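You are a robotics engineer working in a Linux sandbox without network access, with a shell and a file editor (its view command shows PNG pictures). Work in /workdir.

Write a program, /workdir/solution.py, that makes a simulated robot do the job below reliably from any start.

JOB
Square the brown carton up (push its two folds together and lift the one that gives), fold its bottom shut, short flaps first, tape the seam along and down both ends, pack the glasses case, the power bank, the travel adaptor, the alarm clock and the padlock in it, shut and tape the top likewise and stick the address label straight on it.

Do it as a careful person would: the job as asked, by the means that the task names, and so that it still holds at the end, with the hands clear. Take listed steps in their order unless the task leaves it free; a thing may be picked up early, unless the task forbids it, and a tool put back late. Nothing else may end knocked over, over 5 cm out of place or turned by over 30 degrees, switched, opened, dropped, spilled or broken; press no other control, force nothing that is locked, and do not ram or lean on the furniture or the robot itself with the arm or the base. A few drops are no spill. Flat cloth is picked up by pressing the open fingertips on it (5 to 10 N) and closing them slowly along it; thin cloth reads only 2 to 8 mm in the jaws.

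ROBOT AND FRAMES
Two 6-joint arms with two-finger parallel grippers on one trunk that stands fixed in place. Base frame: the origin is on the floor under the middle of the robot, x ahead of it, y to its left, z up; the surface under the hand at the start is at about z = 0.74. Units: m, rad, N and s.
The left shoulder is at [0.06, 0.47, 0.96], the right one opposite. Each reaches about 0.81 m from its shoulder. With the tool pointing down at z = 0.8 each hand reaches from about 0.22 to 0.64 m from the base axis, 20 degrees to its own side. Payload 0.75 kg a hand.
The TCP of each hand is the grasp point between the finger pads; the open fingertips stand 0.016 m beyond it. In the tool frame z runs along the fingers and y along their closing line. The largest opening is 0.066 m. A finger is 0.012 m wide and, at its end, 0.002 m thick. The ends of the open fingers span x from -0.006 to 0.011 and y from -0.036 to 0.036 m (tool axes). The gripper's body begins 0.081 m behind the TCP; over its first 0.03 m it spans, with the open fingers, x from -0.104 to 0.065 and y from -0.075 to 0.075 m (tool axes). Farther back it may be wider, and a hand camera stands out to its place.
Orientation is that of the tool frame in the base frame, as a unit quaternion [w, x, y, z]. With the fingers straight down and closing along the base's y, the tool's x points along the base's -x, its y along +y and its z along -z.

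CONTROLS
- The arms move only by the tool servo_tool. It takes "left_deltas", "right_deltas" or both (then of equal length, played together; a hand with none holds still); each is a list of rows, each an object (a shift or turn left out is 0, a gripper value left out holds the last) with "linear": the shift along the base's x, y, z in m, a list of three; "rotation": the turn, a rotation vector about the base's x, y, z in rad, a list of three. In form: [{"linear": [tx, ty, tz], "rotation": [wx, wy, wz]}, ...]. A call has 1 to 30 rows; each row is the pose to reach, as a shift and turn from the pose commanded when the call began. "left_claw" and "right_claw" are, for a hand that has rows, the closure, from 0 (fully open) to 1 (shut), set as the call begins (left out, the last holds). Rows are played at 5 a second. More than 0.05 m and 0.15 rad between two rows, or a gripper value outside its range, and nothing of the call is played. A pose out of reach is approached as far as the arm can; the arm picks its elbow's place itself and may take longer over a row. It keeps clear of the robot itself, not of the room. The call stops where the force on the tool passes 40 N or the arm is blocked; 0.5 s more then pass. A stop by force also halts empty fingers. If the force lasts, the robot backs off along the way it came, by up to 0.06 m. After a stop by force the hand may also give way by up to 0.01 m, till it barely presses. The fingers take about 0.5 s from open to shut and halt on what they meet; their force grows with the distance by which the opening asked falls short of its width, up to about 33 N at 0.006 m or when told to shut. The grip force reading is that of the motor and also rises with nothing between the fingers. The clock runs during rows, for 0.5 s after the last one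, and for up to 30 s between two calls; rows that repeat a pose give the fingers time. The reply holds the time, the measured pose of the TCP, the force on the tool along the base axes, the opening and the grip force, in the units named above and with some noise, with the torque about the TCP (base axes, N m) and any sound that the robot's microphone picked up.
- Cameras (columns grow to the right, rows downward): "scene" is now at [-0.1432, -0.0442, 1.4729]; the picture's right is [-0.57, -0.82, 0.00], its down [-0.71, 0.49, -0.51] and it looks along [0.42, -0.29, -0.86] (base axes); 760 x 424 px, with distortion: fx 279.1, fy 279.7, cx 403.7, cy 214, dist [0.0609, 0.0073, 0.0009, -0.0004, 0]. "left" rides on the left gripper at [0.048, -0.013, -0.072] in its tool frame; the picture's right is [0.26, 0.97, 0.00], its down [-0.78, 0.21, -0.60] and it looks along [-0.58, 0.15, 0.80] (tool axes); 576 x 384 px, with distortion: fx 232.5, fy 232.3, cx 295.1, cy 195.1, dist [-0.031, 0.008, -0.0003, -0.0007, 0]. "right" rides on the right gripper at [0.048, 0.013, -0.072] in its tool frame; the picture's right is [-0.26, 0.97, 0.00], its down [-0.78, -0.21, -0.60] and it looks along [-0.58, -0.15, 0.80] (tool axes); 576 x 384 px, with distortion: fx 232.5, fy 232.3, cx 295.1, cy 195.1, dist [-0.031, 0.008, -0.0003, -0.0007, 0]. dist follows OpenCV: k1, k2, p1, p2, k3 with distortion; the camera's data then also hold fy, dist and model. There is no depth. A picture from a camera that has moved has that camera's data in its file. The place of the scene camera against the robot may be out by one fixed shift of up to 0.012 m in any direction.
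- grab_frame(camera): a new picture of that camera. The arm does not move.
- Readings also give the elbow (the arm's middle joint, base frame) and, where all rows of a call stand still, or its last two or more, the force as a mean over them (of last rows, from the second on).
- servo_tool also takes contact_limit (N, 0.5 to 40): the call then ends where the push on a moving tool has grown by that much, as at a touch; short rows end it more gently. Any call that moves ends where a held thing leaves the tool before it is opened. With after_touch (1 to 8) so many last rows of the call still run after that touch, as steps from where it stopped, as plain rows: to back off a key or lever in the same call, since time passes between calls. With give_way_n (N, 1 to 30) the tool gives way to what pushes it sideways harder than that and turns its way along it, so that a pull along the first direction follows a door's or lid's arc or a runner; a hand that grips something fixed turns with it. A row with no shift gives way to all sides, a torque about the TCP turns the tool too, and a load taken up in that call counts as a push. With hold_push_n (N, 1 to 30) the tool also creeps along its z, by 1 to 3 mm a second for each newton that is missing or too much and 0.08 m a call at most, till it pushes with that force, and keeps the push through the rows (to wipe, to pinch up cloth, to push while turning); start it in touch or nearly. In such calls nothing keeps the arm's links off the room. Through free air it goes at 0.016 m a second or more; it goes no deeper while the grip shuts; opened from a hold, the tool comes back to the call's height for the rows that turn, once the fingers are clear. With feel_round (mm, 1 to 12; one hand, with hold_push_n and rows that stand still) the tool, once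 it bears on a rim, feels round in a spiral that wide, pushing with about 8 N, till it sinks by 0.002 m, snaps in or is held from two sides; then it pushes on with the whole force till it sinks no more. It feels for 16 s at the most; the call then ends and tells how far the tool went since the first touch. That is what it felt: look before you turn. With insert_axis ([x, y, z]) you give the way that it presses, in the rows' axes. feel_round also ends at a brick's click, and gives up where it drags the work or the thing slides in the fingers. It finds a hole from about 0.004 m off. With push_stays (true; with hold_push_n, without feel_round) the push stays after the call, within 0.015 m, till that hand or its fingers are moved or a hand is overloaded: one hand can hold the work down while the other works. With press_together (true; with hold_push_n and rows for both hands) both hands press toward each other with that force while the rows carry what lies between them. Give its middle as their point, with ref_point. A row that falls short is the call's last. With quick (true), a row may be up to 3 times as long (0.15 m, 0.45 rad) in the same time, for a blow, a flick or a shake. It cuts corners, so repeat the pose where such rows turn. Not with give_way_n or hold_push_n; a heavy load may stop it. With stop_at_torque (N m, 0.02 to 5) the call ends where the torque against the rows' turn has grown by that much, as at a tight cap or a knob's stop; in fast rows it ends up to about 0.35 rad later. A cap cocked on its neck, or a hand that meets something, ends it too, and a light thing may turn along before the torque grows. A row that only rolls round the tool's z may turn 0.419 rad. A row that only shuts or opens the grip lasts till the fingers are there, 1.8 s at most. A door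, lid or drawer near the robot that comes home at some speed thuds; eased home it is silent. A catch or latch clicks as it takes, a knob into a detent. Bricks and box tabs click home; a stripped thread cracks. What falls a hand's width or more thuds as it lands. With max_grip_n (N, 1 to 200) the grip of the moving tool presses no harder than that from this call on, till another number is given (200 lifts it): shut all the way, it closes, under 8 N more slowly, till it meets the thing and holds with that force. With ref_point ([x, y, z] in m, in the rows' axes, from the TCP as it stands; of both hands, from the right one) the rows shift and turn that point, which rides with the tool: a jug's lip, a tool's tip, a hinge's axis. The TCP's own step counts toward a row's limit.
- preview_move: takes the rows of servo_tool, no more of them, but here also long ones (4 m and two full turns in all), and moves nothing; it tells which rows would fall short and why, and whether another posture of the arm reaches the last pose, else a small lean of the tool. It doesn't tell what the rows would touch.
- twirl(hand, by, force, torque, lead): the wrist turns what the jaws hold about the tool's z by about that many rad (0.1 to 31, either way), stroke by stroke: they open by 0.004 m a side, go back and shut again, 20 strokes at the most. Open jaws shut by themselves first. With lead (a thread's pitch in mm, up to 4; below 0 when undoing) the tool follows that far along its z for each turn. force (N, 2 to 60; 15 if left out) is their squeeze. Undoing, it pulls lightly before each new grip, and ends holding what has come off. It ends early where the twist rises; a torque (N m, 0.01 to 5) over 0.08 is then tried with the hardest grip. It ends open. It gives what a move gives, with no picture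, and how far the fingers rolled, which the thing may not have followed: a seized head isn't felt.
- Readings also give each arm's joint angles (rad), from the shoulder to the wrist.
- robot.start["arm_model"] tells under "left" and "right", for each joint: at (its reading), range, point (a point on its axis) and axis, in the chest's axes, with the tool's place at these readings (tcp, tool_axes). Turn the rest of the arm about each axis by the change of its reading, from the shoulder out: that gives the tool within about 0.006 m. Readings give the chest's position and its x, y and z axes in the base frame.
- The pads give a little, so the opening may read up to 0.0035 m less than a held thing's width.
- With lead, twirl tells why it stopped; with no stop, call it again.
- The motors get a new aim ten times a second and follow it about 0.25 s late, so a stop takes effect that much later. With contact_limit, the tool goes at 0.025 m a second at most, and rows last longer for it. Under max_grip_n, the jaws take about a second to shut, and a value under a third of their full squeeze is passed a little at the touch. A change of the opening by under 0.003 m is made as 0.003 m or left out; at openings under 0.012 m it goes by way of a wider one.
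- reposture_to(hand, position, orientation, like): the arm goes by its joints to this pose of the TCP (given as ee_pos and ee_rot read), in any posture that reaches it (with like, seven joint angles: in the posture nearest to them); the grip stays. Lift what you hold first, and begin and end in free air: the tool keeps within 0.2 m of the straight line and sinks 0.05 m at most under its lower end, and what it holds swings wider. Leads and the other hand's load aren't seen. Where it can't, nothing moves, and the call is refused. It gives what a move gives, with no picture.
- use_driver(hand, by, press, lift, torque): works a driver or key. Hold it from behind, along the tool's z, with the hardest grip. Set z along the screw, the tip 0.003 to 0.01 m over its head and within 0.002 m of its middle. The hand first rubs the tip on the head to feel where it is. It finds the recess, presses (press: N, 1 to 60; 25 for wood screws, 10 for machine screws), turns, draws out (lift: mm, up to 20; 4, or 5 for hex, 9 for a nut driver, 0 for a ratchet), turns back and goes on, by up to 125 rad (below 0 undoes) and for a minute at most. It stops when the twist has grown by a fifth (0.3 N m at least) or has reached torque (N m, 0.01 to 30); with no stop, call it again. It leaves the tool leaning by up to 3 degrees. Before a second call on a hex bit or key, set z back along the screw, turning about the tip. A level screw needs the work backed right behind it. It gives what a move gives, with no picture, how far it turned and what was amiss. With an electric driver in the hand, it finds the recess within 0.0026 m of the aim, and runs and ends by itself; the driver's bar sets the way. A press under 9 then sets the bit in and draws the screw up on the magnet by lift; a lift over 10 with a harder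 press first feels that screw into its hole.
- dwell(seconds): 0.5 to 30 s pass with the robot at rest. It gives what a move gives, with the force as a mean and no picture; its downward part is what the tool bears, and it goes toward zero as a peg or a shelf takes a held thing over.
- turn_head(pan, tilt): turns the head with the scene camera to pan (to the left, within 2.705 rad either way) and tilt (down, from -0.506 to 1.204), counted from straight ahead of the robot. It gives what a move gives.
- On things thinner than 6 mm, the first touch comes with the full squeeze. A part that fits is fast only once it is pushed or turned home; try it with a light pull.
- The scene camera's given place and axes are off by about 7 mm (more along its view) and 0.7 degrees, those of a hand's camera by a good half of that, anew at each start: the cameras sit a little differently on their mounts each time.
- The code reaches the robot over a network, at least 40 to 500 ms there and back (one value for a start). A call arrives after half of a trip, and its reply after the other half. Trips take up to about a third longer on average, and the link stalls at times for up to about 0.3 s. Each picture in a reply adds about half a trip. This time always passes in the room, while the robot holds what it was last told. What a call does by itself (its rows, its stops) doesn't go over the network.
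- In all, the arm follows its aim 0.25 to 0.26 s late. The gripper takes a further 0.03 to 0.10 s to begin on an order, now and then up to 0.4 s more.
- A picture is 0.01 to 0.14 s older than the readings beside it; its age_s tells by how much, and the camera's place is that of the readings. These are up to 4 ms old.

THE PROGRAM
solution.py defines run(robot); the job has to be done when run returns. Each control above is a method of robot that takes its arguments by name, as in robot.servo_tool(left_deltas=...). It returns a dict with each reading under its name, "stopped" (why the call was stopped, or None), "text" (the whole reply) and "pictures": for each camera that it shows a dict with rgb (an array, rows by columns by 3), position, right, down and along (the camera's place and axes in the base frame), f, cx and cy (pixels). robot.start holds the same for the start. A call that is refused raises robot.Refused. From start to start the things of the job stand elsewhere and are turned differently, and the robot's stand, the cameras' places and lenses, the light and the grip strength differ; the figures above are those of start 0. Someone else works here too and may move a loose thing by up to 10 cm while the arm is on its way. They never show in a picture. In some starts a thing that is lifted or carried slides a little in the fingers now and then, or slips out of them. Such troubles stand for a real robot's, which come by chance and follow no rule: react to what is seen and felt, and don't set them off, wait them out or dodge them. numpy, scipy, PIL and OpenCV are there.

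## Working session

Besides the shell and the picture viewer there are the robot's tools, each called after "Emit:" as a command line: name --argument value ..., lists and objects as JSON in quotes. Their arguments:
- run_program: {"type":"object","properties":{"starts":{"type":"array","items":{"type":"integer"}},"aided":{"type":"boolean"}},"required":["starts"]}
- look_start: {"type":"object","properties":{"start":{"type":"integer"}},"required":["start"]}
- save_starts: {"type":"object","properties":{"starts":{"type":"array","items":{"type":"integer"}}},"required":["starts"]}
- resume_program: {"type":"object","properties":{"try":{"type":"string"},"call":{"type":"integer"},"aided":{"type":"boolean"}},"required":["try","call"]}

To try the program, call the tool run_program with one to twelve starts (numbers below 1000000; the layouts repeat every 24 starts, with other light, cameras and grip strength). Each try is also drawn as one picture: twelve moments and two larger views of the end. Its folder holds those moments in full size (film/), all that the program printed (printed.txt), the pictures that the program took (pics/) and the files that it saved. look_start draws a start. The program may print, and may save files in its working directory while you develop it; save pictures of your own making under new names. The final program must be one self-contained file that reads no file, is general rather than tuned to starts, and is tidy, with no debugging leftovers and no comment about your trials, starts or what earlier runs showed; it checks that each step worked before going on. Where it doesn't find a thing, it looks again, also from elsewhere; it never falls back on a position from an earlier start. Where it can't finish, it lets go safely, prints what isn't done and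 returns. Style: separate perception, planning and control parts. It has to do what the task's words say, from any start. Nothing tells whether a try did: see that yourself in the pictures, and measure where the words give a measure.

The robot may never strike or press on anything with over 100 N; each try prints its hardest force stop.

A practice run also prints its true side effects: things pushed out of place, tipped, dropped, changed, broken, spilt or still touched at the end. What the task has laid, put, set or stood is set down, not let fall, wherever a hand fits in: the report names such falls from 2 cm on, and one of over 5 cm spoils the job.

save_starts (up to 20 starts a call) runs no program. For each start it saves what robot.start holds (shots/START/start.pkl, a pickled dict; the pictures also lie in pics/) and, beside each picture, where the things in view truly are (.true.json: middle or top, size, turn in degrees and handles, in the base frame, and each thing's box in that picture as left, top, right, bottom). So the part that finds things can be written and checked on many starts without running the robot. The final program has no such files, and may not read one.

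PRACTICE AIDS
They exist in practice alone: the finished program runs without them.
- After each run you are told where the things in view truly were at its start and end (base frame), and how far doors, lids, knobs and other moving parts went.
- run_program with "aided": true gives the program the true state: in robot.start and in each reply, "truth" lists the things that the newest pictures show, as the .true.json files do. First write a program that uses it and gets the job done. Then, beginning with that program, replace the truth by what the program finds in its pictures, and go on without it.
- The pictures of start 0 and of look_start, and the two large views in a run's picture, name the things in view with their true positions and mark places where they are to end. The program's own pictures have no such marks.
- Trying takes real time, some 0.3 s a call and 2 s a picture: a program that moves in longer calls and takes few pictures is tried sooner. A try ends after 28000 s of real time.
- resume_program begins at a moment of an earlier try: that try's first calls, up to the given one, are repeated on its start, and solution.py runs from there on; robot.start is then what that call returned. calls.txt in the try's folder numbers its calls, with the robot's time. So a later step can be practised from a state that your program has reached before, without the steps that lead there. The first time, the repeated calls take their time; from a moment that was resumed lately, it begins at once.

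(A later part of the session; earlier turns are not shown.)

```bash
cd /workdir; cat src/44_sites.py; cat src/90_run.py; cat solution.py; cat dev/core.py
```

```text
# ======================================================================== planning: where the carton is worked on

class Stage:
    """What one stage of the work needs: the hands' motions, and room and table for the carton, in its frame."""

    def __init__(self, motions, body, feet):
        self.motions = [(side, *stacked(filled_in(poses, 0.04, 0.16))) for side, poses in motions]
        self.body, self.feet = body, np.array([(w, u, TABLE_Z) for w, u in feet])

    def __add__(self, other):
        both = Stage([], np.r_[self.body, other.body], np.r_[self.feet, other.feet][:, :2])
        both.motions = self.motions + other.motions
        return both

    def rate(self, sites, table, blocks, floor=-0.5):
        """For sites (x, y, yaw), how well the stage can be done there: 1 is amply, 0 barely."""
        R, origin = about(2, rad(sites[:, 2])), np.c_[sites[:, :2], np.zeros(len(sites))]
        feet = origin[:, None] + self.feet @ R.swapaxes(1, 2)
        score = -Block(BASE, table[:2], table[2:4], (0, 2)).distance(feet).max(1) / 0.02
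        live = score > floor
        body = origin[live, None] + self.body @ R[live].swapaxes(1, 2)
        score[live] = np.minimum(score[live], np.min([block.distance(body).min(1) for block in blocks], 0) / 0.02)
        for clear in (False, True):
            for side, p, axes in self.motions:
                live = score > floor
                room, paths = best_postures(side, origin[live, None] + p @ R[live].swapaxes(1, 2), R[live, None] @ axes)
                rating = clearance(side, paths, hand_balls(), blocks).min(1) / 0.015 if clear else room / 0.15
                score[live] = np.minimum(score[live], rating)
        return score

    def swept(self, site):
        """Balls (x, y, z, radius) that the carton and the arms pass through at a site."""
        balls = [np.c_[site.world(self.body), np.full(len(self.body), 0.015)]]
        for side, p, axes in self.motions:
            centres, radii = arm_balls(side, best_postures(side, site.world(p), site.R @ axes)[1], hand_balls())
            balls.append(np.c_[centres.reshape(-1, 3), np.tile(radii, len(centres))])
        return np.concatenate(balls)


def slab(w, u, z, step=0.03):
    """Points that fill a level rectangle."""
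    ws, us = (np.linspace(low, high, int((high - low) / step) + 2) for low, high in (w, u))
    return np.array([(a, b, z) for a in ws for b in us])


FOOTPRINT = slab((-0.102, 0.102), (-0.129, 0.129), TABLE_Z + 0.01)
FLAT_PRINT = slab((-0.148, 0.148), (-0.32, 0.13), TABLE_Z + 0.01)
STANDING_FEET = ((-0.06, -0.12), (-0.06, 0.12))


def squaring_stage():
    rising = [at_rising_fold(2, 0.02)] + [raising_fold(shear) for shear, _, _ in SQUARING] + [at_rising_fold(140, 0.06)]
    motions = [('left', [shifted(at_low_fold(0.02), 0.04 * Z), at_low_fold(), LEFT_ASIDE]), ('right', rising)]
    motions += [(side, [shifted(standing_up(*step, end), -0.06 * Y) for step in ((0, 0.84),) + STANDING_UP[:2]])
                for side, end in END_OF.items()]
    return Stage(motions, FLAT_PRINT, ((-0.06, -0.32), (-0.06, 0.14)))


def standing_up_stage():
    return Stage([(side, [standing_up(*step, end) for step in STANDING_UP] + [standing_up(*STANDING_UP[-1], end, 0.03)])
                  for side, end in END_OF.items()], FOOTPRINT, STANDING_FEET)


def closing_stage(top):
    motions = [(side, [on_short_flap(end, 0, top, 0.03)] + [on_short_flap(end, angle, top) for angle in (0, 60, most)])
               for side, end, most in (('left', 1, 100), ('right', -1, 118))]
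    motions += [('left', [pinching(side, 0, top, 0.15)] + [pinching(side, angle, top) for angle in (0, 40, 78)])
                for side in (1, -1)]
    return Stage(motions + [('right', [fork(top, 0.1), fork(top, 0)])], FOOTPRINT, ((-0.07, -0.11), (-0.07, 0.11)))


def taping_stage(top):
    return Stage([('right', taping_way(top) + [taping(0.165, -0.037, -35, top)]), ('left', holding_way(top)),
                  ('right', [pressing_near_flap(40, top, 0.04), pressing_near_flap(90, top)])],
                 FOOTPRINT, ((-0.09, 0), (-0.03, 0.06)) if top == HIGH_TOP else ((-0.05, -0.02), (-0.04, 0.06)))


def gun_stage():
    return Stage([('right', [at_gun(back=0.08), at_gun(), at_gun(GUN_DROOP)])], slab((-0.15, 0.16), (-0.06, 0.06), GUN_Z), ())


def turning_stage():
    return Stage([(side, [turning_over(*TURNING_OVER[0], end, 0.03)] + [turning_over(*step, end) for step in TURNING_OVER])
                  for side, end in END_OF.items()], FOOTPRINT, STANDING_FEET)


def packing_stage():
    return Stage([('right', stowing(name)) for name in ITEMS], FOOTPRINT, STANDING_FEET)


class LabellingStage(Stage):
    """The left hand comes to the label as far askew as it needs to, and the carton has to keep out of its way."""

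    def __init__(self, label):
        options = {skew: best_postures('left', *stacked(filled_in(label.poses(peeling(skew))))) for skew in range(0, -45, -5)}
        self.skew = max(options, key=lambda skew: min(options[skew][0], 0.2) + skew / 400)
        self.at_feeder = arm_balls('left', options[self.skew][1], hand_balls(MAX_OPENING / 2))
        dabs = [dabbing(LABEL_SPOT.at(w, u, 0), gap) for w, u, gap in ((0.06, 0.03, 0.05), (0.06, 0.03, 0), (-0.06, -0.03, 0))]
        motions = [(side, [beside_standing(LOW_TOP, end, gap) for gap in (0.035, 0)]) for side, end in END_OF.items()]
        super().__init__(motions + [('left', laying(self.skew) + leaving_label(self.skew)), ('right', dabs)],
                         FOOTPRINT, STANDING_FEET)

    def rate(self, sites, table, blocks, floor=-0.5):
        score, (centres, radii) = super().rate(sites, table, blocks, floor), self.at_feeder
        for number in np.flatnonzero(score > floor):
            carton = Block(Frame(*sites[number]), (-0.102, 0.102), (-0.129, 0.129), (0, LOW_TOP))
            score[number] = min(score[number], (carton.distance(centres) - radii).min() / 0.003)
        return score


SITES = np.stack(np.meshgrid(np.arange(0.3, 0.58, 0.01), np.arange(-0.42, -0.05, 0.015), np.arange(-10, 55, 4)), -1)


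def choose_site(stage, table, blocks, near):
    """The best site for a stage, also if the carton is a little off it; among ample ones, the nearest to a frame."""
    sites = SITES.reshape(-1, 3)
    for floor in (0.3, -0.5, -9):
        score = np.maximum(stage.rate(sites, table, blocks, floor), floor).reshape(SITES.shape[:-1])
        if score.max() > floor + 0.5:
            break
    merit = np.minimum(score, 1) + np.minimum(minimum_filter(score, 3), 0.7)
    return Frame(*sites[np.argmax(merit.ravel() - 2 * norm((sites - near.numbers) * (1, 1, 0.003), axis=1))])


def plan_sites(table, blocks, flat, label):
    """For each stage of the work, the stage and a site that is near to the neighbouring stage's."""
    right_of_middle = Frame(0.42, -0.27, 25)
    plan = {}
    for name, stage, near in (('tape bottom', taping_stage(HIGH_TOP), right_of_middle),
                              ('shut bottom', closing_stage(HIGH_TOP), 'tape bottom'),
                              ('stand up', standing_up_stage(), 'shut bottom'), ('square', squaring_stage(), flat),
                              ('turn over', turning_stage(), 'tape bottom'),
                              ('pack', turning_stage() + packing_stage(), Frame(0.42, -0.3, 12)),
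                              ('tape top', taping_stage(LOW_TOP), right_of_middle),
                              ('shut top', closing_stage(LOW_TOP), 'tape top'), ('label', LabellingStage(label), 'tape top')):
        plan[name] = stage, choose_site(stage, table, blocks, plan[near][1] if near in plan else near)
    return plan


def frames_between(a, b, count):
    ends = np.array([a.numbers, (b.x, b.y, a.yaw + wrap(b.yaw - a.yaw))])
    return [Frame(*values) for values in np.linspace(*ends, count)]


def plan_slide(start, goal, body, table, blocks):
    """Frames along which a carton with these body points slides past the blocks."""
    halfway = frames_between(start, goal, 3)[1]

    def way(bend):
        middle = Frame(*(halfway.numbers + bend))
        return frames_between(start, middle, 4) + frames_between(middle, goal, 4)[1:]

    def merit(bend):
        points = np.array([frame.world(body) for frame in way(bend)[1:]])
        room = min(min(block.distance(points).min() for block in blocks), halfway.x + bend[0] - table[0] - 0.05)
        return min(room, 0.02) - 0.05 * norm(bend * (1, 1, 0.003))

    swing = wrap(goal.yaw - start.yaw) / 2
    return way(max(np.array(list(product((0, -0.025, -0.05), (0, -0.03, 0.03), (0, -swing, swing)))), key=merit))


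# ======================================================================== the job as a whole

def job_steps(job):
    return (('find the things', job.look_round), ('calibrate', job.calibrate), ('make room', job.make_room),
            ('slide the flat carton into reach', job.slide_flat), ('square the carton up', job.square),
            ('stand it up', job.stand_up), ('fold the bottom', job.fold_flaps, HIGH_TOP, 'shut bottom'),
            ('tape the bottom', job.tape_shut, HIGH_TOP, 'tape bottom'), ('turn the carton over', job.turn_over),
            ('pack the items', job.pack), ('fold the top', job.fold_flaps, LOW_TOP, 'shut top'),
            ('tape the top', job.tape_shut, LOW_TOP, 'tape top'), ('stick the label on', job.stick_label))


def run(robot):
    job = Labelling(robot)
    steps = job_steps(job)
    for number, (_, *step) in enumerate(steps):
        try:
            job.attempt(*step)
        except Trouble:
            print('Not done: ' + ', '.join(what for what, *_ in steps[number:]))
            return
    print('Done.')
import sys; sys.path.insert(0,'/workdir/dev')
from core import *
def run(robot): whole(robot,extra={12:('scene',)})
"dev access to the src parts, with logging and resume"
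import glob,os,sys,pickle,time
import numpy as np
np.set_printoptions(precision=4,suppress=True,linewidth=160)
for _f in sorted(glob.glob('/workdir/src/*.py')): exec(compile(open(_f).read(),_f,'exec'))
exec(compile(open('/workdir/dev/hooks.py').read(),'/workdir/dev/hooks.py','exec'))
```

```bash
cd /workdir; cat src/50_control.py src/55_bench.py
```

```text
# ======================================================================== control

ROW_TIME = 0.2
FORCE_STEP = 2.5                       # most that a push changes from row to row
HOME = {'left': vec(-0.1, -0.5, 1.9, 0, 1.5, 0), 'right': vec(-0.1, -0.5, 1.9, 0, 1.5, 0)}
AWAY = vec(-0.9, -0.8, 2.15, 0, 1.45, 0)


class Stopped(Trouble):
    """A move ended early: the arm met something, or what it held left the fingers."""


class Arm:
    """One arm's state. Poses and postures here are true ones, not readings."""

    def __init__(self, side):
        self.side = side
        self.offsets = np.zeros(6)     # true joint angles minus their readings
        self.mount = np.zeros(6)       # turn and shift of the hand camera on its mount
        self.push, self.pushing = ZERO, ZERO       # the force wanted, and how far it is built up
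        self.push_point = FINGERTIP
        self.load = None               # mass, and its place in the tool frame
        self.held = np.zeros((0, 4))   # balls that fill what the hand holds
        self.taken = None              # the name of that thing, its frame on the table and the pose of the grasp
        self.direction = np.zeros(6)   # the way that each joint last moved

    def read(self, reply):
        self.reading = np.delete(reply[self.side + '_joint angles'], 2)
        self.read_position = vec(*reply[self.side + '_ee_pos'])
        self.opening = reply[self.side + '_opening']

    @property
    def pose(self):
        p, R = forward(self.side, self.reading + self.offsets)
        return p + self.read_position - forward(self.side, self.reading)[0], R

    @property
    def aim(self):
        return forward(self.side, self.posture)

    @property
    def balls(self):
        return np.r_[hand_balls(self.opening), self.held]

    def command_for(self, q):
        """The joint command at which the soft joints settle on q, with the load and the push."""
        weight = own_weight(self.side, q)
        p, R = forward(self.side, q)
        loads = [(p + R @ self.push_point, self.pushing, 6)]
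        if self.load:
            loads.append((p + R @ self.load[1], 9.81 * self.load[0] * Z, 6))
        friction = 0.00085 * vec(2, 5 + 1.3 * abs(weight[1]), 3 + 1.3 * abs(weight[2]), 3, 3, 3)
        return q - self.offsets - SAG * weight + GIVE * joint_torques(self.side, q, loads) + friction * self.direction

    def step_to(self, q):
        """Advance by one row; gives the pose to command."""
        self.direction = np.clip(self.direction + (q - self.posture) / 0.003, -1, 1)
        change = self.push - self.pushing
        self.pushing = self.pushing + change * min(1, FORCE_STEP / (norm(change) + 1e-9))
        self.posture = q
        return forward(self.side, self.command_for(q))

    def recalibrate(self, offsets, mount):
        self.posture = self.posture + offsets - self.offsets
        self.offsets, self.mount = offsets, mount

    def empty(self):
        self.held, self.taken, self.load, self.push_point = self.held[:0], None, None, FINGERTIP

    def settle(self):
        """Take the present place for the aim, as after a stop."""
        self.push, self.pushing, self.direction = ZERO, ZERO, np.zeros(6)
        self.posture = self.reading + self.offsets
        self.commanded = forward(self.side, self.command_for(self.posture))


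class Rig:
    """Moves the two arms and takes pictures."""

    def __init__(self, robot):
        self.robot = robot
        self.arms = {side: Arm(side) for side in SIDES}
        self.left, self.right = self.arms['left'], self.arms['right']
        self.blocks = {'table': Block(BASE, (0, 2), (-2, 2), (0, TABLE_Z))}
        self.scene_error = np.zeros(6)
        self.sounds = []
        for arm in self.arms.values():
            arm.read(robot.start)
            arm.settle()

    def call(self, control, **arguments):
        try:
            reply = getattr(self.robot, control)(**arguments)
        except self.robot.Refused as refusal:
            raise Trouble(f'{control} was refused: {refusal}') from refusal
        if 'left_ee_pos' in reply:
            for arm in self.arms.values():
                arm.read(reply)
        for line in reply['text'].splitlines():
            if line.startswith('heard:'):
                self.sounds += line[len('heard:'):].replace(',', ' ').split()
        return reply

    def heard(self, sound):
        """How often this was heard since the last time of asking for it."""
        count = self.sounds.count(sound)
        self.sounds = [other for other in self.sounds if other != sound]
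        return count

    def look(self, camera='scene'):
        picture = self.call('grab_frame', camera=camera)['pictures'][camera]
        if camera == 'scene':
            return View(picture).correct(self.scene_error)
        arm = self.arms[camera]
        return View(picture, arm).correct(arm.mount, arm.offsets)

    def wait(self, seconds):
        self.call('dwell', seconds=seconds)

    def reposture(self, side, q):
        """Go by the joints; this also makes the commanded pose known exactly."""
        arm = self.arms[side]
        p, R = forward(side, arm.command_for(q))
        x, y, z, w = Rotation.from_matrix(R).as_quat()
        reply = self.call('reposture_to', hand=side, position=p.tolist(), orientation=[w, x, y, z],
                          like=np.insert(arm.command_for(q), 2, 0).tolist())
        arm.posture, arm.commanded = q, (p, R)
        if reply['stopped']:
            arm.settle()
            raise Stopped(reply['stopped'])

    def play(self, paths, claws=None, **options):
        """Play one posture a row for each side in paths, and more rows while a push builds up."""
        arms = [self.arms[side] for side in paths]
        ramp = max(norm(arm.push - arm.pushing) for arm in arms) / FORCE_STEP
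        rows = [[arm.commanded for arm in arms]]
        for i in range(max(int(np.ceil(ramp - 1e-6)), *map(len, paths.values()))):
            steps = list(zip(rows[-1], [arm.step_to(path[min(i, len(path) - 1)]) for arm, path in zip(arms, paths.values())]))
            parts = max(int(separation(a, b, 0.048, 0.145)) + 1 for a, b in steps)
            rows += zip(*[between(a, b, np.arange(1, parts + 1) / parts) for a, b in steps])
        for first in range(1, len(rows), 30):
            arguments = {side + '_claw': float(closure) for side, closure in (claws or {}).items()}
            for arm, poses in zip(arms, zip(*rows[first:first + 30])):
                arguments[arm.side + '_deltas'] = [{'linear': (p - arm.commanded[0]).tolist(),
                                                    'rotation': rotvec_of(R @ arm.commanded[1].T).tolist()}
                                                   for p, R in poses]
                arm.commanded = poses[-1]
            stopped = self.call('servo_tool', **arguments, **options)['stopped']
            if stopped:
                for arm in arms:
                    arm.settle()
                raise Stopped(stopped)

    def move(self, speed=0.15, turn_speed=0.55, claws=None, **goals):
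        """Straight moves of one hand or both together, each through a pose or a list of poses."""
        ways = {side: [self.arms[side].aim] + (goal if isinstance(goal, list) else [goal])
                for side, goal in goals.items()}
        legs = max(map(len, ways.values())) - 1
        ways = {side: way + way[-1:] * (legs + 1 - len(way)) for side, way in ways.items()}
        times = np.cumsum([0] + [1e-4 + max(separation(*way[i:i + 2], speed, turn_speed) for way in ways.values())
                                 for i in range(legs)])
        rows = np.linspace(0, times[-1], int(times[-1] / ROW_TIME) + 2)[1:]
        progress = np.minimum(np.interp(rows, times, np.arange(legs + 1)), legs - 1e-9)
        paths = {}
        for side, way in ways.items():
            poses = [between(way[int(s)], way[int(s) + 1], [s % 1])[0] for s in progress]
            paths[side] = follow(inverse(side, *stacked(poses)), self.arms[side].posture)
            if joint_room(paths[side]) < -0.4 or largest_step(np.r_[[self.arms[side].posture], paths[side]]) > 2:
                raise Trouble(f'the {side} arm cannot follow a move')
        self.play(paths, claws)

    def hold(self, rows=1, claws=None, sides=SIDES, **options):
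        """Stand still for some rows, while a push changes or the jaws move."""
        self.play({side: [self.arms[side].posture] * rows for side in sides}, claws, **options)

    def grip(self, side, closure, rows=4, **options):
        self.hold(rows, {side: closure}, [side], **options)

    def press(self, rows=1, claws=None, **pushes):
        """Stand still while the hands come to push with these forces."""
        for side, push in pushes.items():
            self.arms[side].push = push
        self.hold(rows, claws, list(pushes))

    def back_off(self, side):
        """Draw the fingers back and up, as far as the arm allows."""
        p, R = self.arms[side].aim
        for way in (0.04 * Z - 0.04 * R[:, 2], 0.02 * Z - 0.03 * R[:, 2], 0.04 * Z):
            if slack(follow(inverse(side, *stacked(filled_in([(p, R), (p + way, R)]))), self.arms[side].posture)) > -0.1:
                return self.move(0.08, **{side: (p + way, R)})

    def reaches(self, side, poses):
        return best_postures(side, *stacked(filled_in(poses)))[0] > 0.05

    def gap(self, side, ignore=()):
        """A function from postures to their clearance in the room as it is now."""
        other = self.arms[SIDES[side == 'left']]
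        blocks = ROBOT_BODY + [block for name, block in self.blocks.items() if name not in ignore]
        balls = arm_balls(other.side, other.posture, other.balls)
        return lambda q: clearance(side, q, self.arms[side].balls, blocks, balls)

    def travel(self, side, goal, then=(), claw=None, pace=1.0, margin=0.025):
        """Go round everything to a posture, or to a pose in the posture that suits the poses after it."""
        arm = self.arms[side]
        if isinstance(goal, tuple):
            room, path = best_postures(side, *stacked(filled_in([goal, *then])), arm.posture)
            if room < -0.15:
                raise Trouble(f'the {side} arm does not reach')
            goal = path[0]
        if clearance(side, goal, arm.balls, [block for name, block in self.blocks.items() if name != 'carton']) < -0.008:
            raise Trouble(f'there is no room for the {side} hand')
        route = plan_route(side, arm.posture, goal, self.gap(side), margin)
        rows = []
        for a, b in zip(route, route[1:]):
            p, R = forward(side, a + np.linspace(0, 1, 41)[:, None] * (b - a))
            steps = np.maximum(norm(np.diff(p, axis=0), axis=1) / 0.04,
                               norm(rotvec_of(R[1:] @ R[:-1].transpose(0, 2, 1)), axis=1) / 0.12)
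            steps = np.cumsum(np.r_[0, np.maximum(steps, np.abs(b - a).max() / 40 / 0.2) / pace + 1e-6])
            marks = np.linspace(0, steps[-1], int(steps[-1]) + 2)[1:]
            rows += [a + f * (b - a) for f in np.interp(marks, steps, np.linspace(0, 1, 41))] + [b]
        self.play({side: rows[:-1]}, None if claw is None else {side: claw})
        if np.abs(arm.reading + arm.offsets - goal).max() > 0.4:
            self.reposture(side, goal)


# ======================================================================== what is known of the bench

class Bench:
    """Keeps track of the table and the things on it from pictures, and tells the rig what is in its way."""

    def __init__(self, rig):
        self.rig = rig
        self.tints = {}                # how each camera renders the table top
        self.table = None
        self.places = {}               # the frames of the carton, the gun, the label and the items on the table

    def look(self, camera='scene'):
        view = self.rig.look(camera)
        if camera not in self.tints:
            self.tints[camera] = table_colour([view])
        view.table_colour = self.tints[camera]
        return view

    def note(self, name, frame, solids=None):
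        """Record where a thing is; None if it has left the table. The carton's size comes from its solids."""
        if name == 'carton':
            corners = frame.local(np.concatenate(solids))
            blocks = {name: Block(frame, *np.c_[corners.min(0), corners.max(0)])}
        else:
            shape = {'gun': gun_blocks, 'label': lambda f: {'feeder': feeder_block(f)}}
            blocks = shape.get(name, lambda f: {name: item_block(name, f)})(frame or BASE)
        self.places[name] = frame
        self.rig.blocks.update(blocks)
        if frame is None:
            for key in blocks:
                del self.rig.blocks[key]

    def blocks(self, *without):
        return ROBOT_BODY + [block for name, block in self.rig.blocks.items() if name not in ('table', *without)]

    def fixed_blocks(self):
        return self.blocks('carton', *ITEMS)

    def loose_blocks(self, without):
        return [block for name, block in self.rig.blocks.items() if name in ITEMS and name != without]

    def area(self, near=None, reach=0.14):
        """The part of the table that is searched: all in front of the card, or what lies round a frame."""
        whole = vec(self.table[0] + 0.005, 0.78, self.table[2] + 0.01, self.table[3] - 0.005)
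        if near is None:
            return whole
        return np.clip(vec(near.x - reach, near.x + reach, near.y - reach, near.y + reach), whole[[0, 0, 2, 2]], whole[[1, 1, 3, 3]])

    def find(self, name, view, near=None):
        if name == 'gun':
            return find_gun(view, self.area(near, 0.3))
        if name == 'label':
            return find_label(view, LABEL_Z, self.area(near, 0.2))
        return find_item(view, name, self.area(near, 0.11 + ITEMS[name].length / 2))

    def refind(self, name, view):
        """Look for a thing, first round its last place. That was seen from closer by, so it stands if it is near."""
        last = self.places[name]
        frame = self.find(name, view, last) or self.find(name, view)
        return last if frame and last and name in ITEMS and frame.gap(last)[0] < 0.012 else frame

    def survey(self, view):
        """Note everything in a picture of the bench as it is set out; gives the names of what it does not show."""
        found = {name: self.find(name, view) for name in ('gun', 'label', *ITEMS)}
        found['carton'] = find_flat_carton(view, self.table)
        for name, frame in found.items():
            if frame:
                self.note(name, frame, lying_carton(frame, 2))
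        card = found['label'] and find_card(view, self.table, found['label'])
        if card:
            self.rig.blocks['card'] = card
        return [name for name in found if name not in self.places]

    def calibrate(self, scene, hands):
        """Correct the arms and cameras by these pictures; whether the result agrees with them."""
        for side, views in hands.items():
            self.tints[side] = table_colour(views)
            for view in views:
                view.table_colour = self.tints[side]
        things = {name: (self.places[name], item_solid(name)[None], ITEM_LOOKS[name][0], is_dark) for name in ITEMS}
        things['label'] = self.places['label'], label_solid(LABEL_Z)[None], either(is_white, is_green), is_purple
        things['carton'] = self.places['carton'], np.array(lying_carton(BASE, 2)), is_board, is_dark
        calibration = Calibration(scene, hands, self.table, things)
        if calibration.solve() < 0.65:
            return False
        self.table, self.rig.scene_error = calibration.values['table'], calibration.values['scene']
        for side in hands:
            self.rig.arms[side].recalibrate(calibration.values[side, 'offsets'], calibration.values[side, 'mount'])
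        return True

    def fit_carton(self, shape, guesses, spread):
        """Fit shape(frame, *rest) from each guess (x, y, yaw, *rest), note the best fit and give its rest."""
        def solids(values):
            return shape(Frame(*values[:3]), *values[3:])

        view = self.look()
        fits = [fit([view], solids, guess, spread, is_board, (16, 10, 6, 3, 2)) for guess in guesses]
        values, share = max(fits, key=lambda result: coverage(view, solids(result[0])) + 200 * result[1])
        if share < 0.3:
            raise Trouble('the carton is not to be made out')
        self.note('carton', Frame(*values[:3]), solids(values))
        return values[3:]
```

```bash
cd /workdir; cat src/60_job.py src/64_shutting.py
```

```text
# ======================================================================== the job: getting ready, moving things

class Preparation:
    """The first steps: look round, calibrate, and make room for the carton."""

    def __init__(self, robot):
        self.rig = Rig(robot)
        self.bench = Bench(self.rig)
        self.plan = {}                 # for each stage of the work, the stage and its site
        self.origins = {}              # where the gun and the label's feeder stood at first

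    @property
    def carton(self):
        return self.bench.places['carton']

    def attempt(self, step, *arguments, tries=3):
        """Do a step; after trouble, let go and do it again. Every step begins by looking at how things stand."""
        for tries_left in reversed(range(tries)):
            try:
                return step(*arguments)
            except Trouble as trouble:
                print(f'{step.__name__}: {trouble}')
                self.let_go()
                if not tries_left:
                    raise

    def repeat(self, step, *arguments):
        """Attempt a step that moves an item, for as long as it finds one to move."""
        if all(self.attempt(step, *arguments) for _ in range(4 * len(ITEMS))):
            raise Trouble('the items do not get to their places')

    def let_go(self):
        """Stop pushing, put back what the hands hold and take them clear."""
        rig = self.rig
        rig.press(left=ZERO, right=ZERO)
        for side, arm in rig.arms.items():
            if arm.opening < 0.008:
                arm.empty()
            if arm.taken:
                self.set_down(side, *arm.taken)
            else:
                rig.grip(side, max(0.8 - arm.opening / MAX_OPENING, 0), max_grip_n=200)
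                rig.back_off(side)
        self.withdraw()
        for side in SIDES:
            rig.reposture(side, AWAY)

    def withdraw(self, *sides):
        """Take the hands out of the scene camera's view."""
        for side in sides or SIDES:
            self.rig.travel(side, AWAY, claw=0)

    def look_round(self):
        rig, bench = self.rig, self.bench
        rig.blocks.update(unknown=Block(BASE, (0, 2), (-2, 2), (0, 0.84)), card=Block(BASE, (0.66, 2), (-2, 2), (0, 1.02)))
        for side, arm in rig.arms.items():
            rig.reposture(side, arm.posture - vec(0, 0.08, 0, 0, 0, 0))
        self.withdraw()
        for pan, tilt in ((-0.25, 0.85), (0.1, 0.95), (-0.6, 0.9), (-0.25, 0.85)):
            rig.call('turn_head', pan=pan, tilt=tilt)
            view = bench.look()
            if bench.table is None:
                bench.table = find_table(view)
            missing = bench.survey(view)
            if not missing and pan == -0.25:
                del rig.blocks['unknown']
                return
        raise Trouble('not found: ' + ', '.join(missing))

    def calibrate(self):
        rig, bench = self.rig, self.bench
        scene = bench.look()
        bench.survey(scene)
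        items = np.mean([bench.places[name].at(0, 0, TABLE_Z) for name in ITEMS], 0)
        targets = {'left': (items + self.carton.at(0, 0.1, TABLE_Z)) / 2, 'right': self.carton.at(0, 0, TABLE_Z)}
        rig.blocks['unknown'] = Block(BASE, (0, 2), (-2, 2), (0, 0.82))
        hands = {side: [] for side in SIDES}
        for side in SIDES:
            for posture in calibration_postures(rig.look(side), targets[side], bench.blocks()):
                rig.travel(side, posture)
                hands[side].append(rig.look(side))
            self.withdraw(side)
        del rig.blocks['unknown']
        if not bench.calibrate(scene, hands):
            raise Trouble('the cameras do not agree')
        bench.survey(bench.look())
        self.origins = {name: bench.places[name] for name in ('gun', 'label')}
        self.plan = plan_sites(bench.table, bench.fixed_blocks(), self.carton, bench.places['label'])

    def relocate(self, *names):
        """Look for things with the arms out of the way."""
        self.withdraw()
        view = self.bench.look()
        for name in names:
            frame = self.bench.refind(name, view)
            if frame is None:
                raise Trouble(f'the {name} is not to be seen')
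            self.bench.note(name, frame)

    def take(self, side, name, hold):
        """Look at an item from close by, grasp it and lift it a little."""
        rig, bench, arm = self.rig, self.bench, self.rig.arms[side]
        frame, width = bench.places[name], ITEMS[name].width
        symmetry = 360 / len(holds(name, True))
        rig.travel(side, frame.pose(grasping(*hold, 0.07)), [frame.pose(grasping(*hold))], claw=0)
        for _ in range(3):
            seen = bench.find(name, bench.look(side), frame)
            if seen is None:
                raise Trouble(f'the {name} is not under the hand')
            seen = Frame(seen.x, seen.y, frame.yaw + wrap(seen.yaw - frame.yaw, symmetry))
            bench.note(name, seen)
            (distance, angle), frame = frame.gap(seen), seen
            if distance > 0.03 or angle > 35:
                raise Trouble(f'the {name} is not where it was')
            rig.move(**{side: frame.pose(grasping(*hold, 0.05))}, claws={side: max(1 - (width + 0.016) / MAX_OPENING, 0)})
            if distance < 0.006 and angle < 6:
                break
        grasp = frame.pose(grasping(*hold))
        rig.move(0.05, **{side: grasp})
        rig.grip(side, 1, 5, max_grip_n=200)
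        if not width - 0.018 < arm.opening < MAX_OPENING - 0.003:
            raise Trouble(f'the fingers missed the {name}')
        block = item_block(name, frame)
        points = frame.world(np.array([(w, 0, TABLE_Z + 0.025) for w in block.centre[0] + vec(-1, 0, 1) * (block.half[0] - 0.02)]))
        arm.held = np.c_[(points - grasp[0]) @ grasp[1], np.full(3, 0.025)]
        arm.taken = name, frame, grasp
        bench.note(name, None)
        rig.move(0.08, **{side: shifted(grasp, 0.055 * Z)})

    def release(self, side):
        arm = self.rig.arms[side]
        if arm.opening < 0.008:
            raise Trouble(f'the {arm.taken[0]} slipped out')
        self.rig.grip(side, max(1 - (arm.opening + 0.016) / MAX_OPENING, 0))
        arm.empty()

    def set_down(self, side, name, frame, grasp):
        """Put what a hand holds on the table."""
        self.rig.travel(side, shifted(grasp, 0.05 * Z), [grasp], margin=0.01)
        self.rig.move(0.06, **{side: grasp})
        self.release(side)
        self.bench.note(name, frame)
        self.rig.move(0.1, **{side: shifted(grasp, 0.06 * unit(Z - grasp[1][:, 2]))})

    def carry(self, name, wanted, by_stages=True):
        """Bring an item to one of the spots that are wanted, or at least to the other hand; whether there was a way."""
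        bench = self.bench
        move = plan_move(name, bench.places[name], wanted, bench.table, bench.blocks(*ITEMS), bench.loose_blocks(name), by_stages)
        if move:
            self.withdraw(SIDES[move.side == 'left'])
            self.take(move.side, name, move.hold)
            self.set_down(move.side, name, move.spot, move.spot.pose(grasping(*move.hold)))
        return bool(move)

    def drag(self, name):
        """Drag an item that cannot be grasped to where it can, with the fingertips on it; whether there was a way."""
        rig, bench = self.rig, self.bench
        plan = plan_drag(name, bench.places[name], bench.table, bench.blocks(*ITEMS), bench.loose_blocks(name))
        if plan:
            side, (above, start, end) = plan
            rig.travel(side, above, [start, end], claw=1, margin=0.015)
            rig.move(0.04, **{side: start})
            rig.press(**{side: -6 * Z})
            rig.arms[side].push = 2 * unit(end[0] - start[0]) - 6 * Z
            rig.move(0.04, **{side: end})
            rig.press(**{side: ZERO})
            rig.move(0.08, **{side: shifted(end, 0.05 * Z)})
        return bool(plan)

    def for_packing(self, name, spots, carton):
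        """Which spots let the right hand take an item for packing while the carton stands open in this frame."""
        blocks = self.bench.blocks('carton', name) + [open_carton_block(carton)]
        return rate_holds('right', name, holds(name, True), spots, self.bench.table, blocks) > 0.7

    def flat_slide(self):
        return plan_slide(self.carton, self.plan['square'][1], FLAT_PRINT, self.bench.table, self.bench.fixed_blocks())

    def make_room(self):
        """Move the items that lie where the carton or the arms will pass."""
        swept = [stage.swept(site) for stage, site in self.plan.values()]
        swept += [np.c_[frame.world(FLAT_PRINT), np.full(len(FLAT_PRINT), 0.01)] for frame in self.flat_slide()]
        self.repeat(self.clear_next, np.concatenate(swept + [gun_stage().swept(self.bench.places['gun'])]))

    def clear_next(self, swept):
        """Move the easiest of the items that lie in the way, or that the carton would cut off; whether there was one."""
        self.relocate(*ITEMS)
        places, later = self.bench.places, self.bench.fixed_blocks() + [open_carton_block(self.plan['pack'][1])]
        in_the_way = [name for name in ITEMS if not out_of_the_way(name, places[name].numbers[None], swept)[0]
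                      or ease_of_taking(name, places[name], later, []) < 0.2]
        if in_the_way and not (any(self.put_aside(name, swept) for name in self.easiest_first(in_the_way))
                               or any(map(self.drag, in_the_way))):
            raise Trouble('there is no way to move the ' + ', '.join(in_the_way))
        return bool(in_the_way)

    def put_aside(self, name, swept):
        """Carry an item out of the way, if possible to where it can be packed from; whether there was a way."""
        by_left = rate_holds('left', name, plain_holds(name), SPOTS, self.bench.table, self.bench.blocks(name)) > 0.7
        wanted = np.maximum(3.0 * by_left, 4.0 * self.for_packing(name, SPOTS, self.plan['pack'][1]))
        return self.carry(name, wanted * out_of_the_way(name, SPOTS, swept + (0, 0, 0, 0.01)))

    def easiest_first(self, names):
        """Among items that are as easy to take, those on the left come first, since the others are handed across."""
        places, fixed = self.bench.places, self.bench.blocks(*ITEMS)
        return sorted(names, key=lambda name: -places[name].y - ease_of_taking(name, places[name], fixed, self.bench.loose_blocks(name)))


# ======================================================================== the job: shutting an end

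# the flaps' angles (near, left, far, right): open, with the long flaps sprung halfway back, and shut
OPEN, FOLDED, SHUT = (0, 0, 0, 0), (40, 82, 40, 82), (90, 90, 90, 90)
HOLDING_DOWN = 16                      # the push that keeps all four flaps shut


class Shutting(Erecting):
    """Folds the four flaps at the carton's upper end, whose height is `top`, and keeps them held down."""

    def find_standing(self, top, *expected):
        """Look at the standing carton, whose flaps are expected at one of these sets of angles; gives the angles."""
        return self.bench.fit_carton(lambda frame, shear, *flaps: standing_carton(frame, top, flaps, shear),
                                     [(*self.carton.numbers, 90, *flaps) for flaps in expected],
                                     (0.02, 0.02, 6, 3, 8, 8, 8, 8))[1:]

    def bring(self, stage, top, *expected):
        """Slide the standing carton to where a stage of the work can be done; gives the flaps' angles."""
        for _ in range(4):
            self.withdraw()
            flaps = self.find_standing(top, *expected)
            if self.suits(stage):
                return flaps
            self.shift(self.plan[stage][1], partial(beside_standing, top))
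        raise Trouble('the carton does not slide into place')

    def fold_flaps(self, top, stage):
        """Fold the flaps in until they keep their order, with the short ones under the long ones."""
        for _ in range(5):
            near, left, far, right = self.bring(stage, top, OPEN, (0, 55, 0, 55), (0, 78, 40, 78), FOLDED)
            if far < 22:
                self.fold_short_flaps(top, left, right)
                self.pin_short_flaps(top)
                self.find_standing(top, (near, 90, far, 90))
                self.fold_far_flap(top, far)
            elif near < 22:
                self.fold_near_flap(top, near)
            else:
                return
        raise Trouble('the flaps do not stay folded')

    def fold_short_flaps(self, top, *angles):
        """Fold both short flaps at once. The right one is overbent and let go, the left one stays held."""
        rig, frame = self.rig, self.carton
        runs = {side: np.linspace(first, last, 8) for side, first, last in zip(SIDES, angles, (97, 118))}
        ways = {side: frame.poses(on_short_flap(end, angle, top) for angle in runs[side]) for side, end in END_OF.items()}
        for side, end in END_OF.items():
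            rig.travel(side, frame.pose(on_short_flap(end, runs[side][0], top, 0.035)), ways[side], claw=0)
        rig.move(0.05, **{side: way[0] for side, way in ways.items()})
        for number in range(1, 8):
            for side, end in END_OF.items():
                rig.arms[side].push = -6 * flap_axes(end * frame.U, runs[side][number])[1]
            rig.move(0.05, **{side: way[number] for side, way in ways.items()})
        rig.wait(5)
        rig.right.push, rig.left.push = ZERO, -5 * Z
        rig.move(0.06, left=ways['left'][-1], right=frame.poses(
            [on_short_flap(-1, 95, top), on_short_flap(-1, 70, top), on_short_flap(-1, 70, top, 0.03),
             shifted(on_short_flap(-1, 70, top, 0.03), 0.05 * Z - 0.04 * Y)]))

    def pin_short_flaps(self, top):
        """Hold both short flaps flat with the right hand alone."""
        rig = self.rig
        self.find_standing(top, (0, 97, 0, 70))
        frame = self.carton
        rig.travel('right', frame.pose(fork(top, 0.12, -0.02)), [frame.pose(fork(top, 0))], margin=0.01)
        rig.move(0.06, right=frame.pose(fork(top, 0.04, -0.012)))
        rig.right.push = -3 * Z
        rig.move(0.03, right=frame.poses([fork(top, 0, -0.012), fork(top, 0)]))
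        rig.right.push, rig.left.push = -5 * Z, ZERO
        aside = shifted(on_short_flap(1, 90, top, 0.025), 0.11 * Y)
        rig.move(0.05, left=frame.poses([on_short_flap(1, 90, top, 0.015), aside]), right=frame.pose(fork(top, -0.004)))

    def pinch(self, side, angle, top):
        """Take the left corner of the far (+1) or near (-1) flap."""
        rig, frame = self.rig, self.carton
        rig.travel('left', frame.pose(pinching(side, angle, top, 0.165)),
                   frame.poses(pinching(side, a, top) for a in (angle, 50, 78)), claw=0.4, margin=0.015)
        rig.move(0.05, left=frame.pose(pinching(side, angle, top)))
        rig.grip('left', 1, 6, max_grip_n=20)

    def swing(self, side, angles, top, thrust):
        """Fold a pinched flap; the thrust toward its crease keeps the carton from sliding."""
        for angle in angles:
            along, out = flap_axes(side * self.carton.W, angle)
            self.rig.left.push = -6 * out - thrust * cos(angle) * along
            self.rig.move(0.03, left=self.carton.pose(pinching(side, angle, top)))

    def let_flap_go(self, side, top):
        """Let a pinched flap spring back between the open jaws, once its crease has given."""
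        rig = self.rig
        rig.wait(4)
        rig.left.push = rig.left.push / 2
        rig.grip('left', 0.75, 3)
        rig.left.push = ZERO
        rig.move(0.05, left=self.carton.poses([pinching(side, 60, top), pinching(side, 45, top), pinching(side, 45, top, 0.165)]))

    def fold_far_flap(self, top, angle):
        """Fold the far flap over the short ones, which the right hand holds down until it covers them."""
        rig = self.rig
        self.pinch(1, angle, top)
        self.swing(1, np.linspace(angle, 48, 5)[1:], top, 9)
        rig.right.push = ZERO
        rig.move(0.08, right=self.carton.poses([fork(top, 0.05), shifted(fork(top, 0.14), -0.03 * X),
                                                shifted(fork(top, 0.14, -0.12), -0.03 * X)]))
        self.swing(1, (64, 78), top, 8)
        self.let_flap_go(1, top)

    def fold_near_flap(self, top, angle):
        self.pinch(-1, angle, top)
        self.rig.press(4, left=-12 * Z)
        self.swing(-1, angle + (78 - angle) * vec(0.13, 0.28, 0.45, 0.7, 1), top, 13)
        self.let_flap_go(-1, top)

    def hold_shut(self, top, stage):
        """Press the near flap down with the right hand, then both long flaps with the left, which stays on them."""
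        rig = self.rig
        near, _, far, _ = self.bring(stage, top, FOLDED)
        frame = self.carton
        rig.travel('right', frame.pose(pressing_near_flap(near, top, 0.04)), [frame.pose(pressing_near_flap(90, top))], claw=0)
        rig.move(0.05, right=frame.pose(pressing_near_flap(near, top)))
        for angle in np.linspace(near, 90, 4)[1:]:
            rig.right.push = -3 * flap_axes(-frame.W, angle)[1] - 5 * Z
            rig.move(0.04, right=frame.pose(pressing_near_flap(angle, top)))
        rig.press(2, right=-14 * Z)
        far = self.find_standing(top, (90, 90, far, 90))[2]
        frame, way = self.carton, self.carton.poses(holding_way(top, far))
        rig.travel('left', way[0], way[1:], claw=0, margin=0.015)
        rig.move(0.05, left=way[1:3])
        for angle in np.linspace(far, 90, 4)[1:]:
            rig.left.push = -6 * flap_axes(frame.W, angle)[1] - 1.5 * Z
            rig.move(0.04, left=frame.pose(straddling(angle, top)))
        rig.press(6, left=-HOLDING_DOWN * Z)
        rig.right.push = ZERO
        rig.move(0.06, right=shifted(rig.right.aim, 0.08 * Z - 0.04 * frame.W))
        self.withdraw('right')
        self.find_standing(top, SHUT)
```

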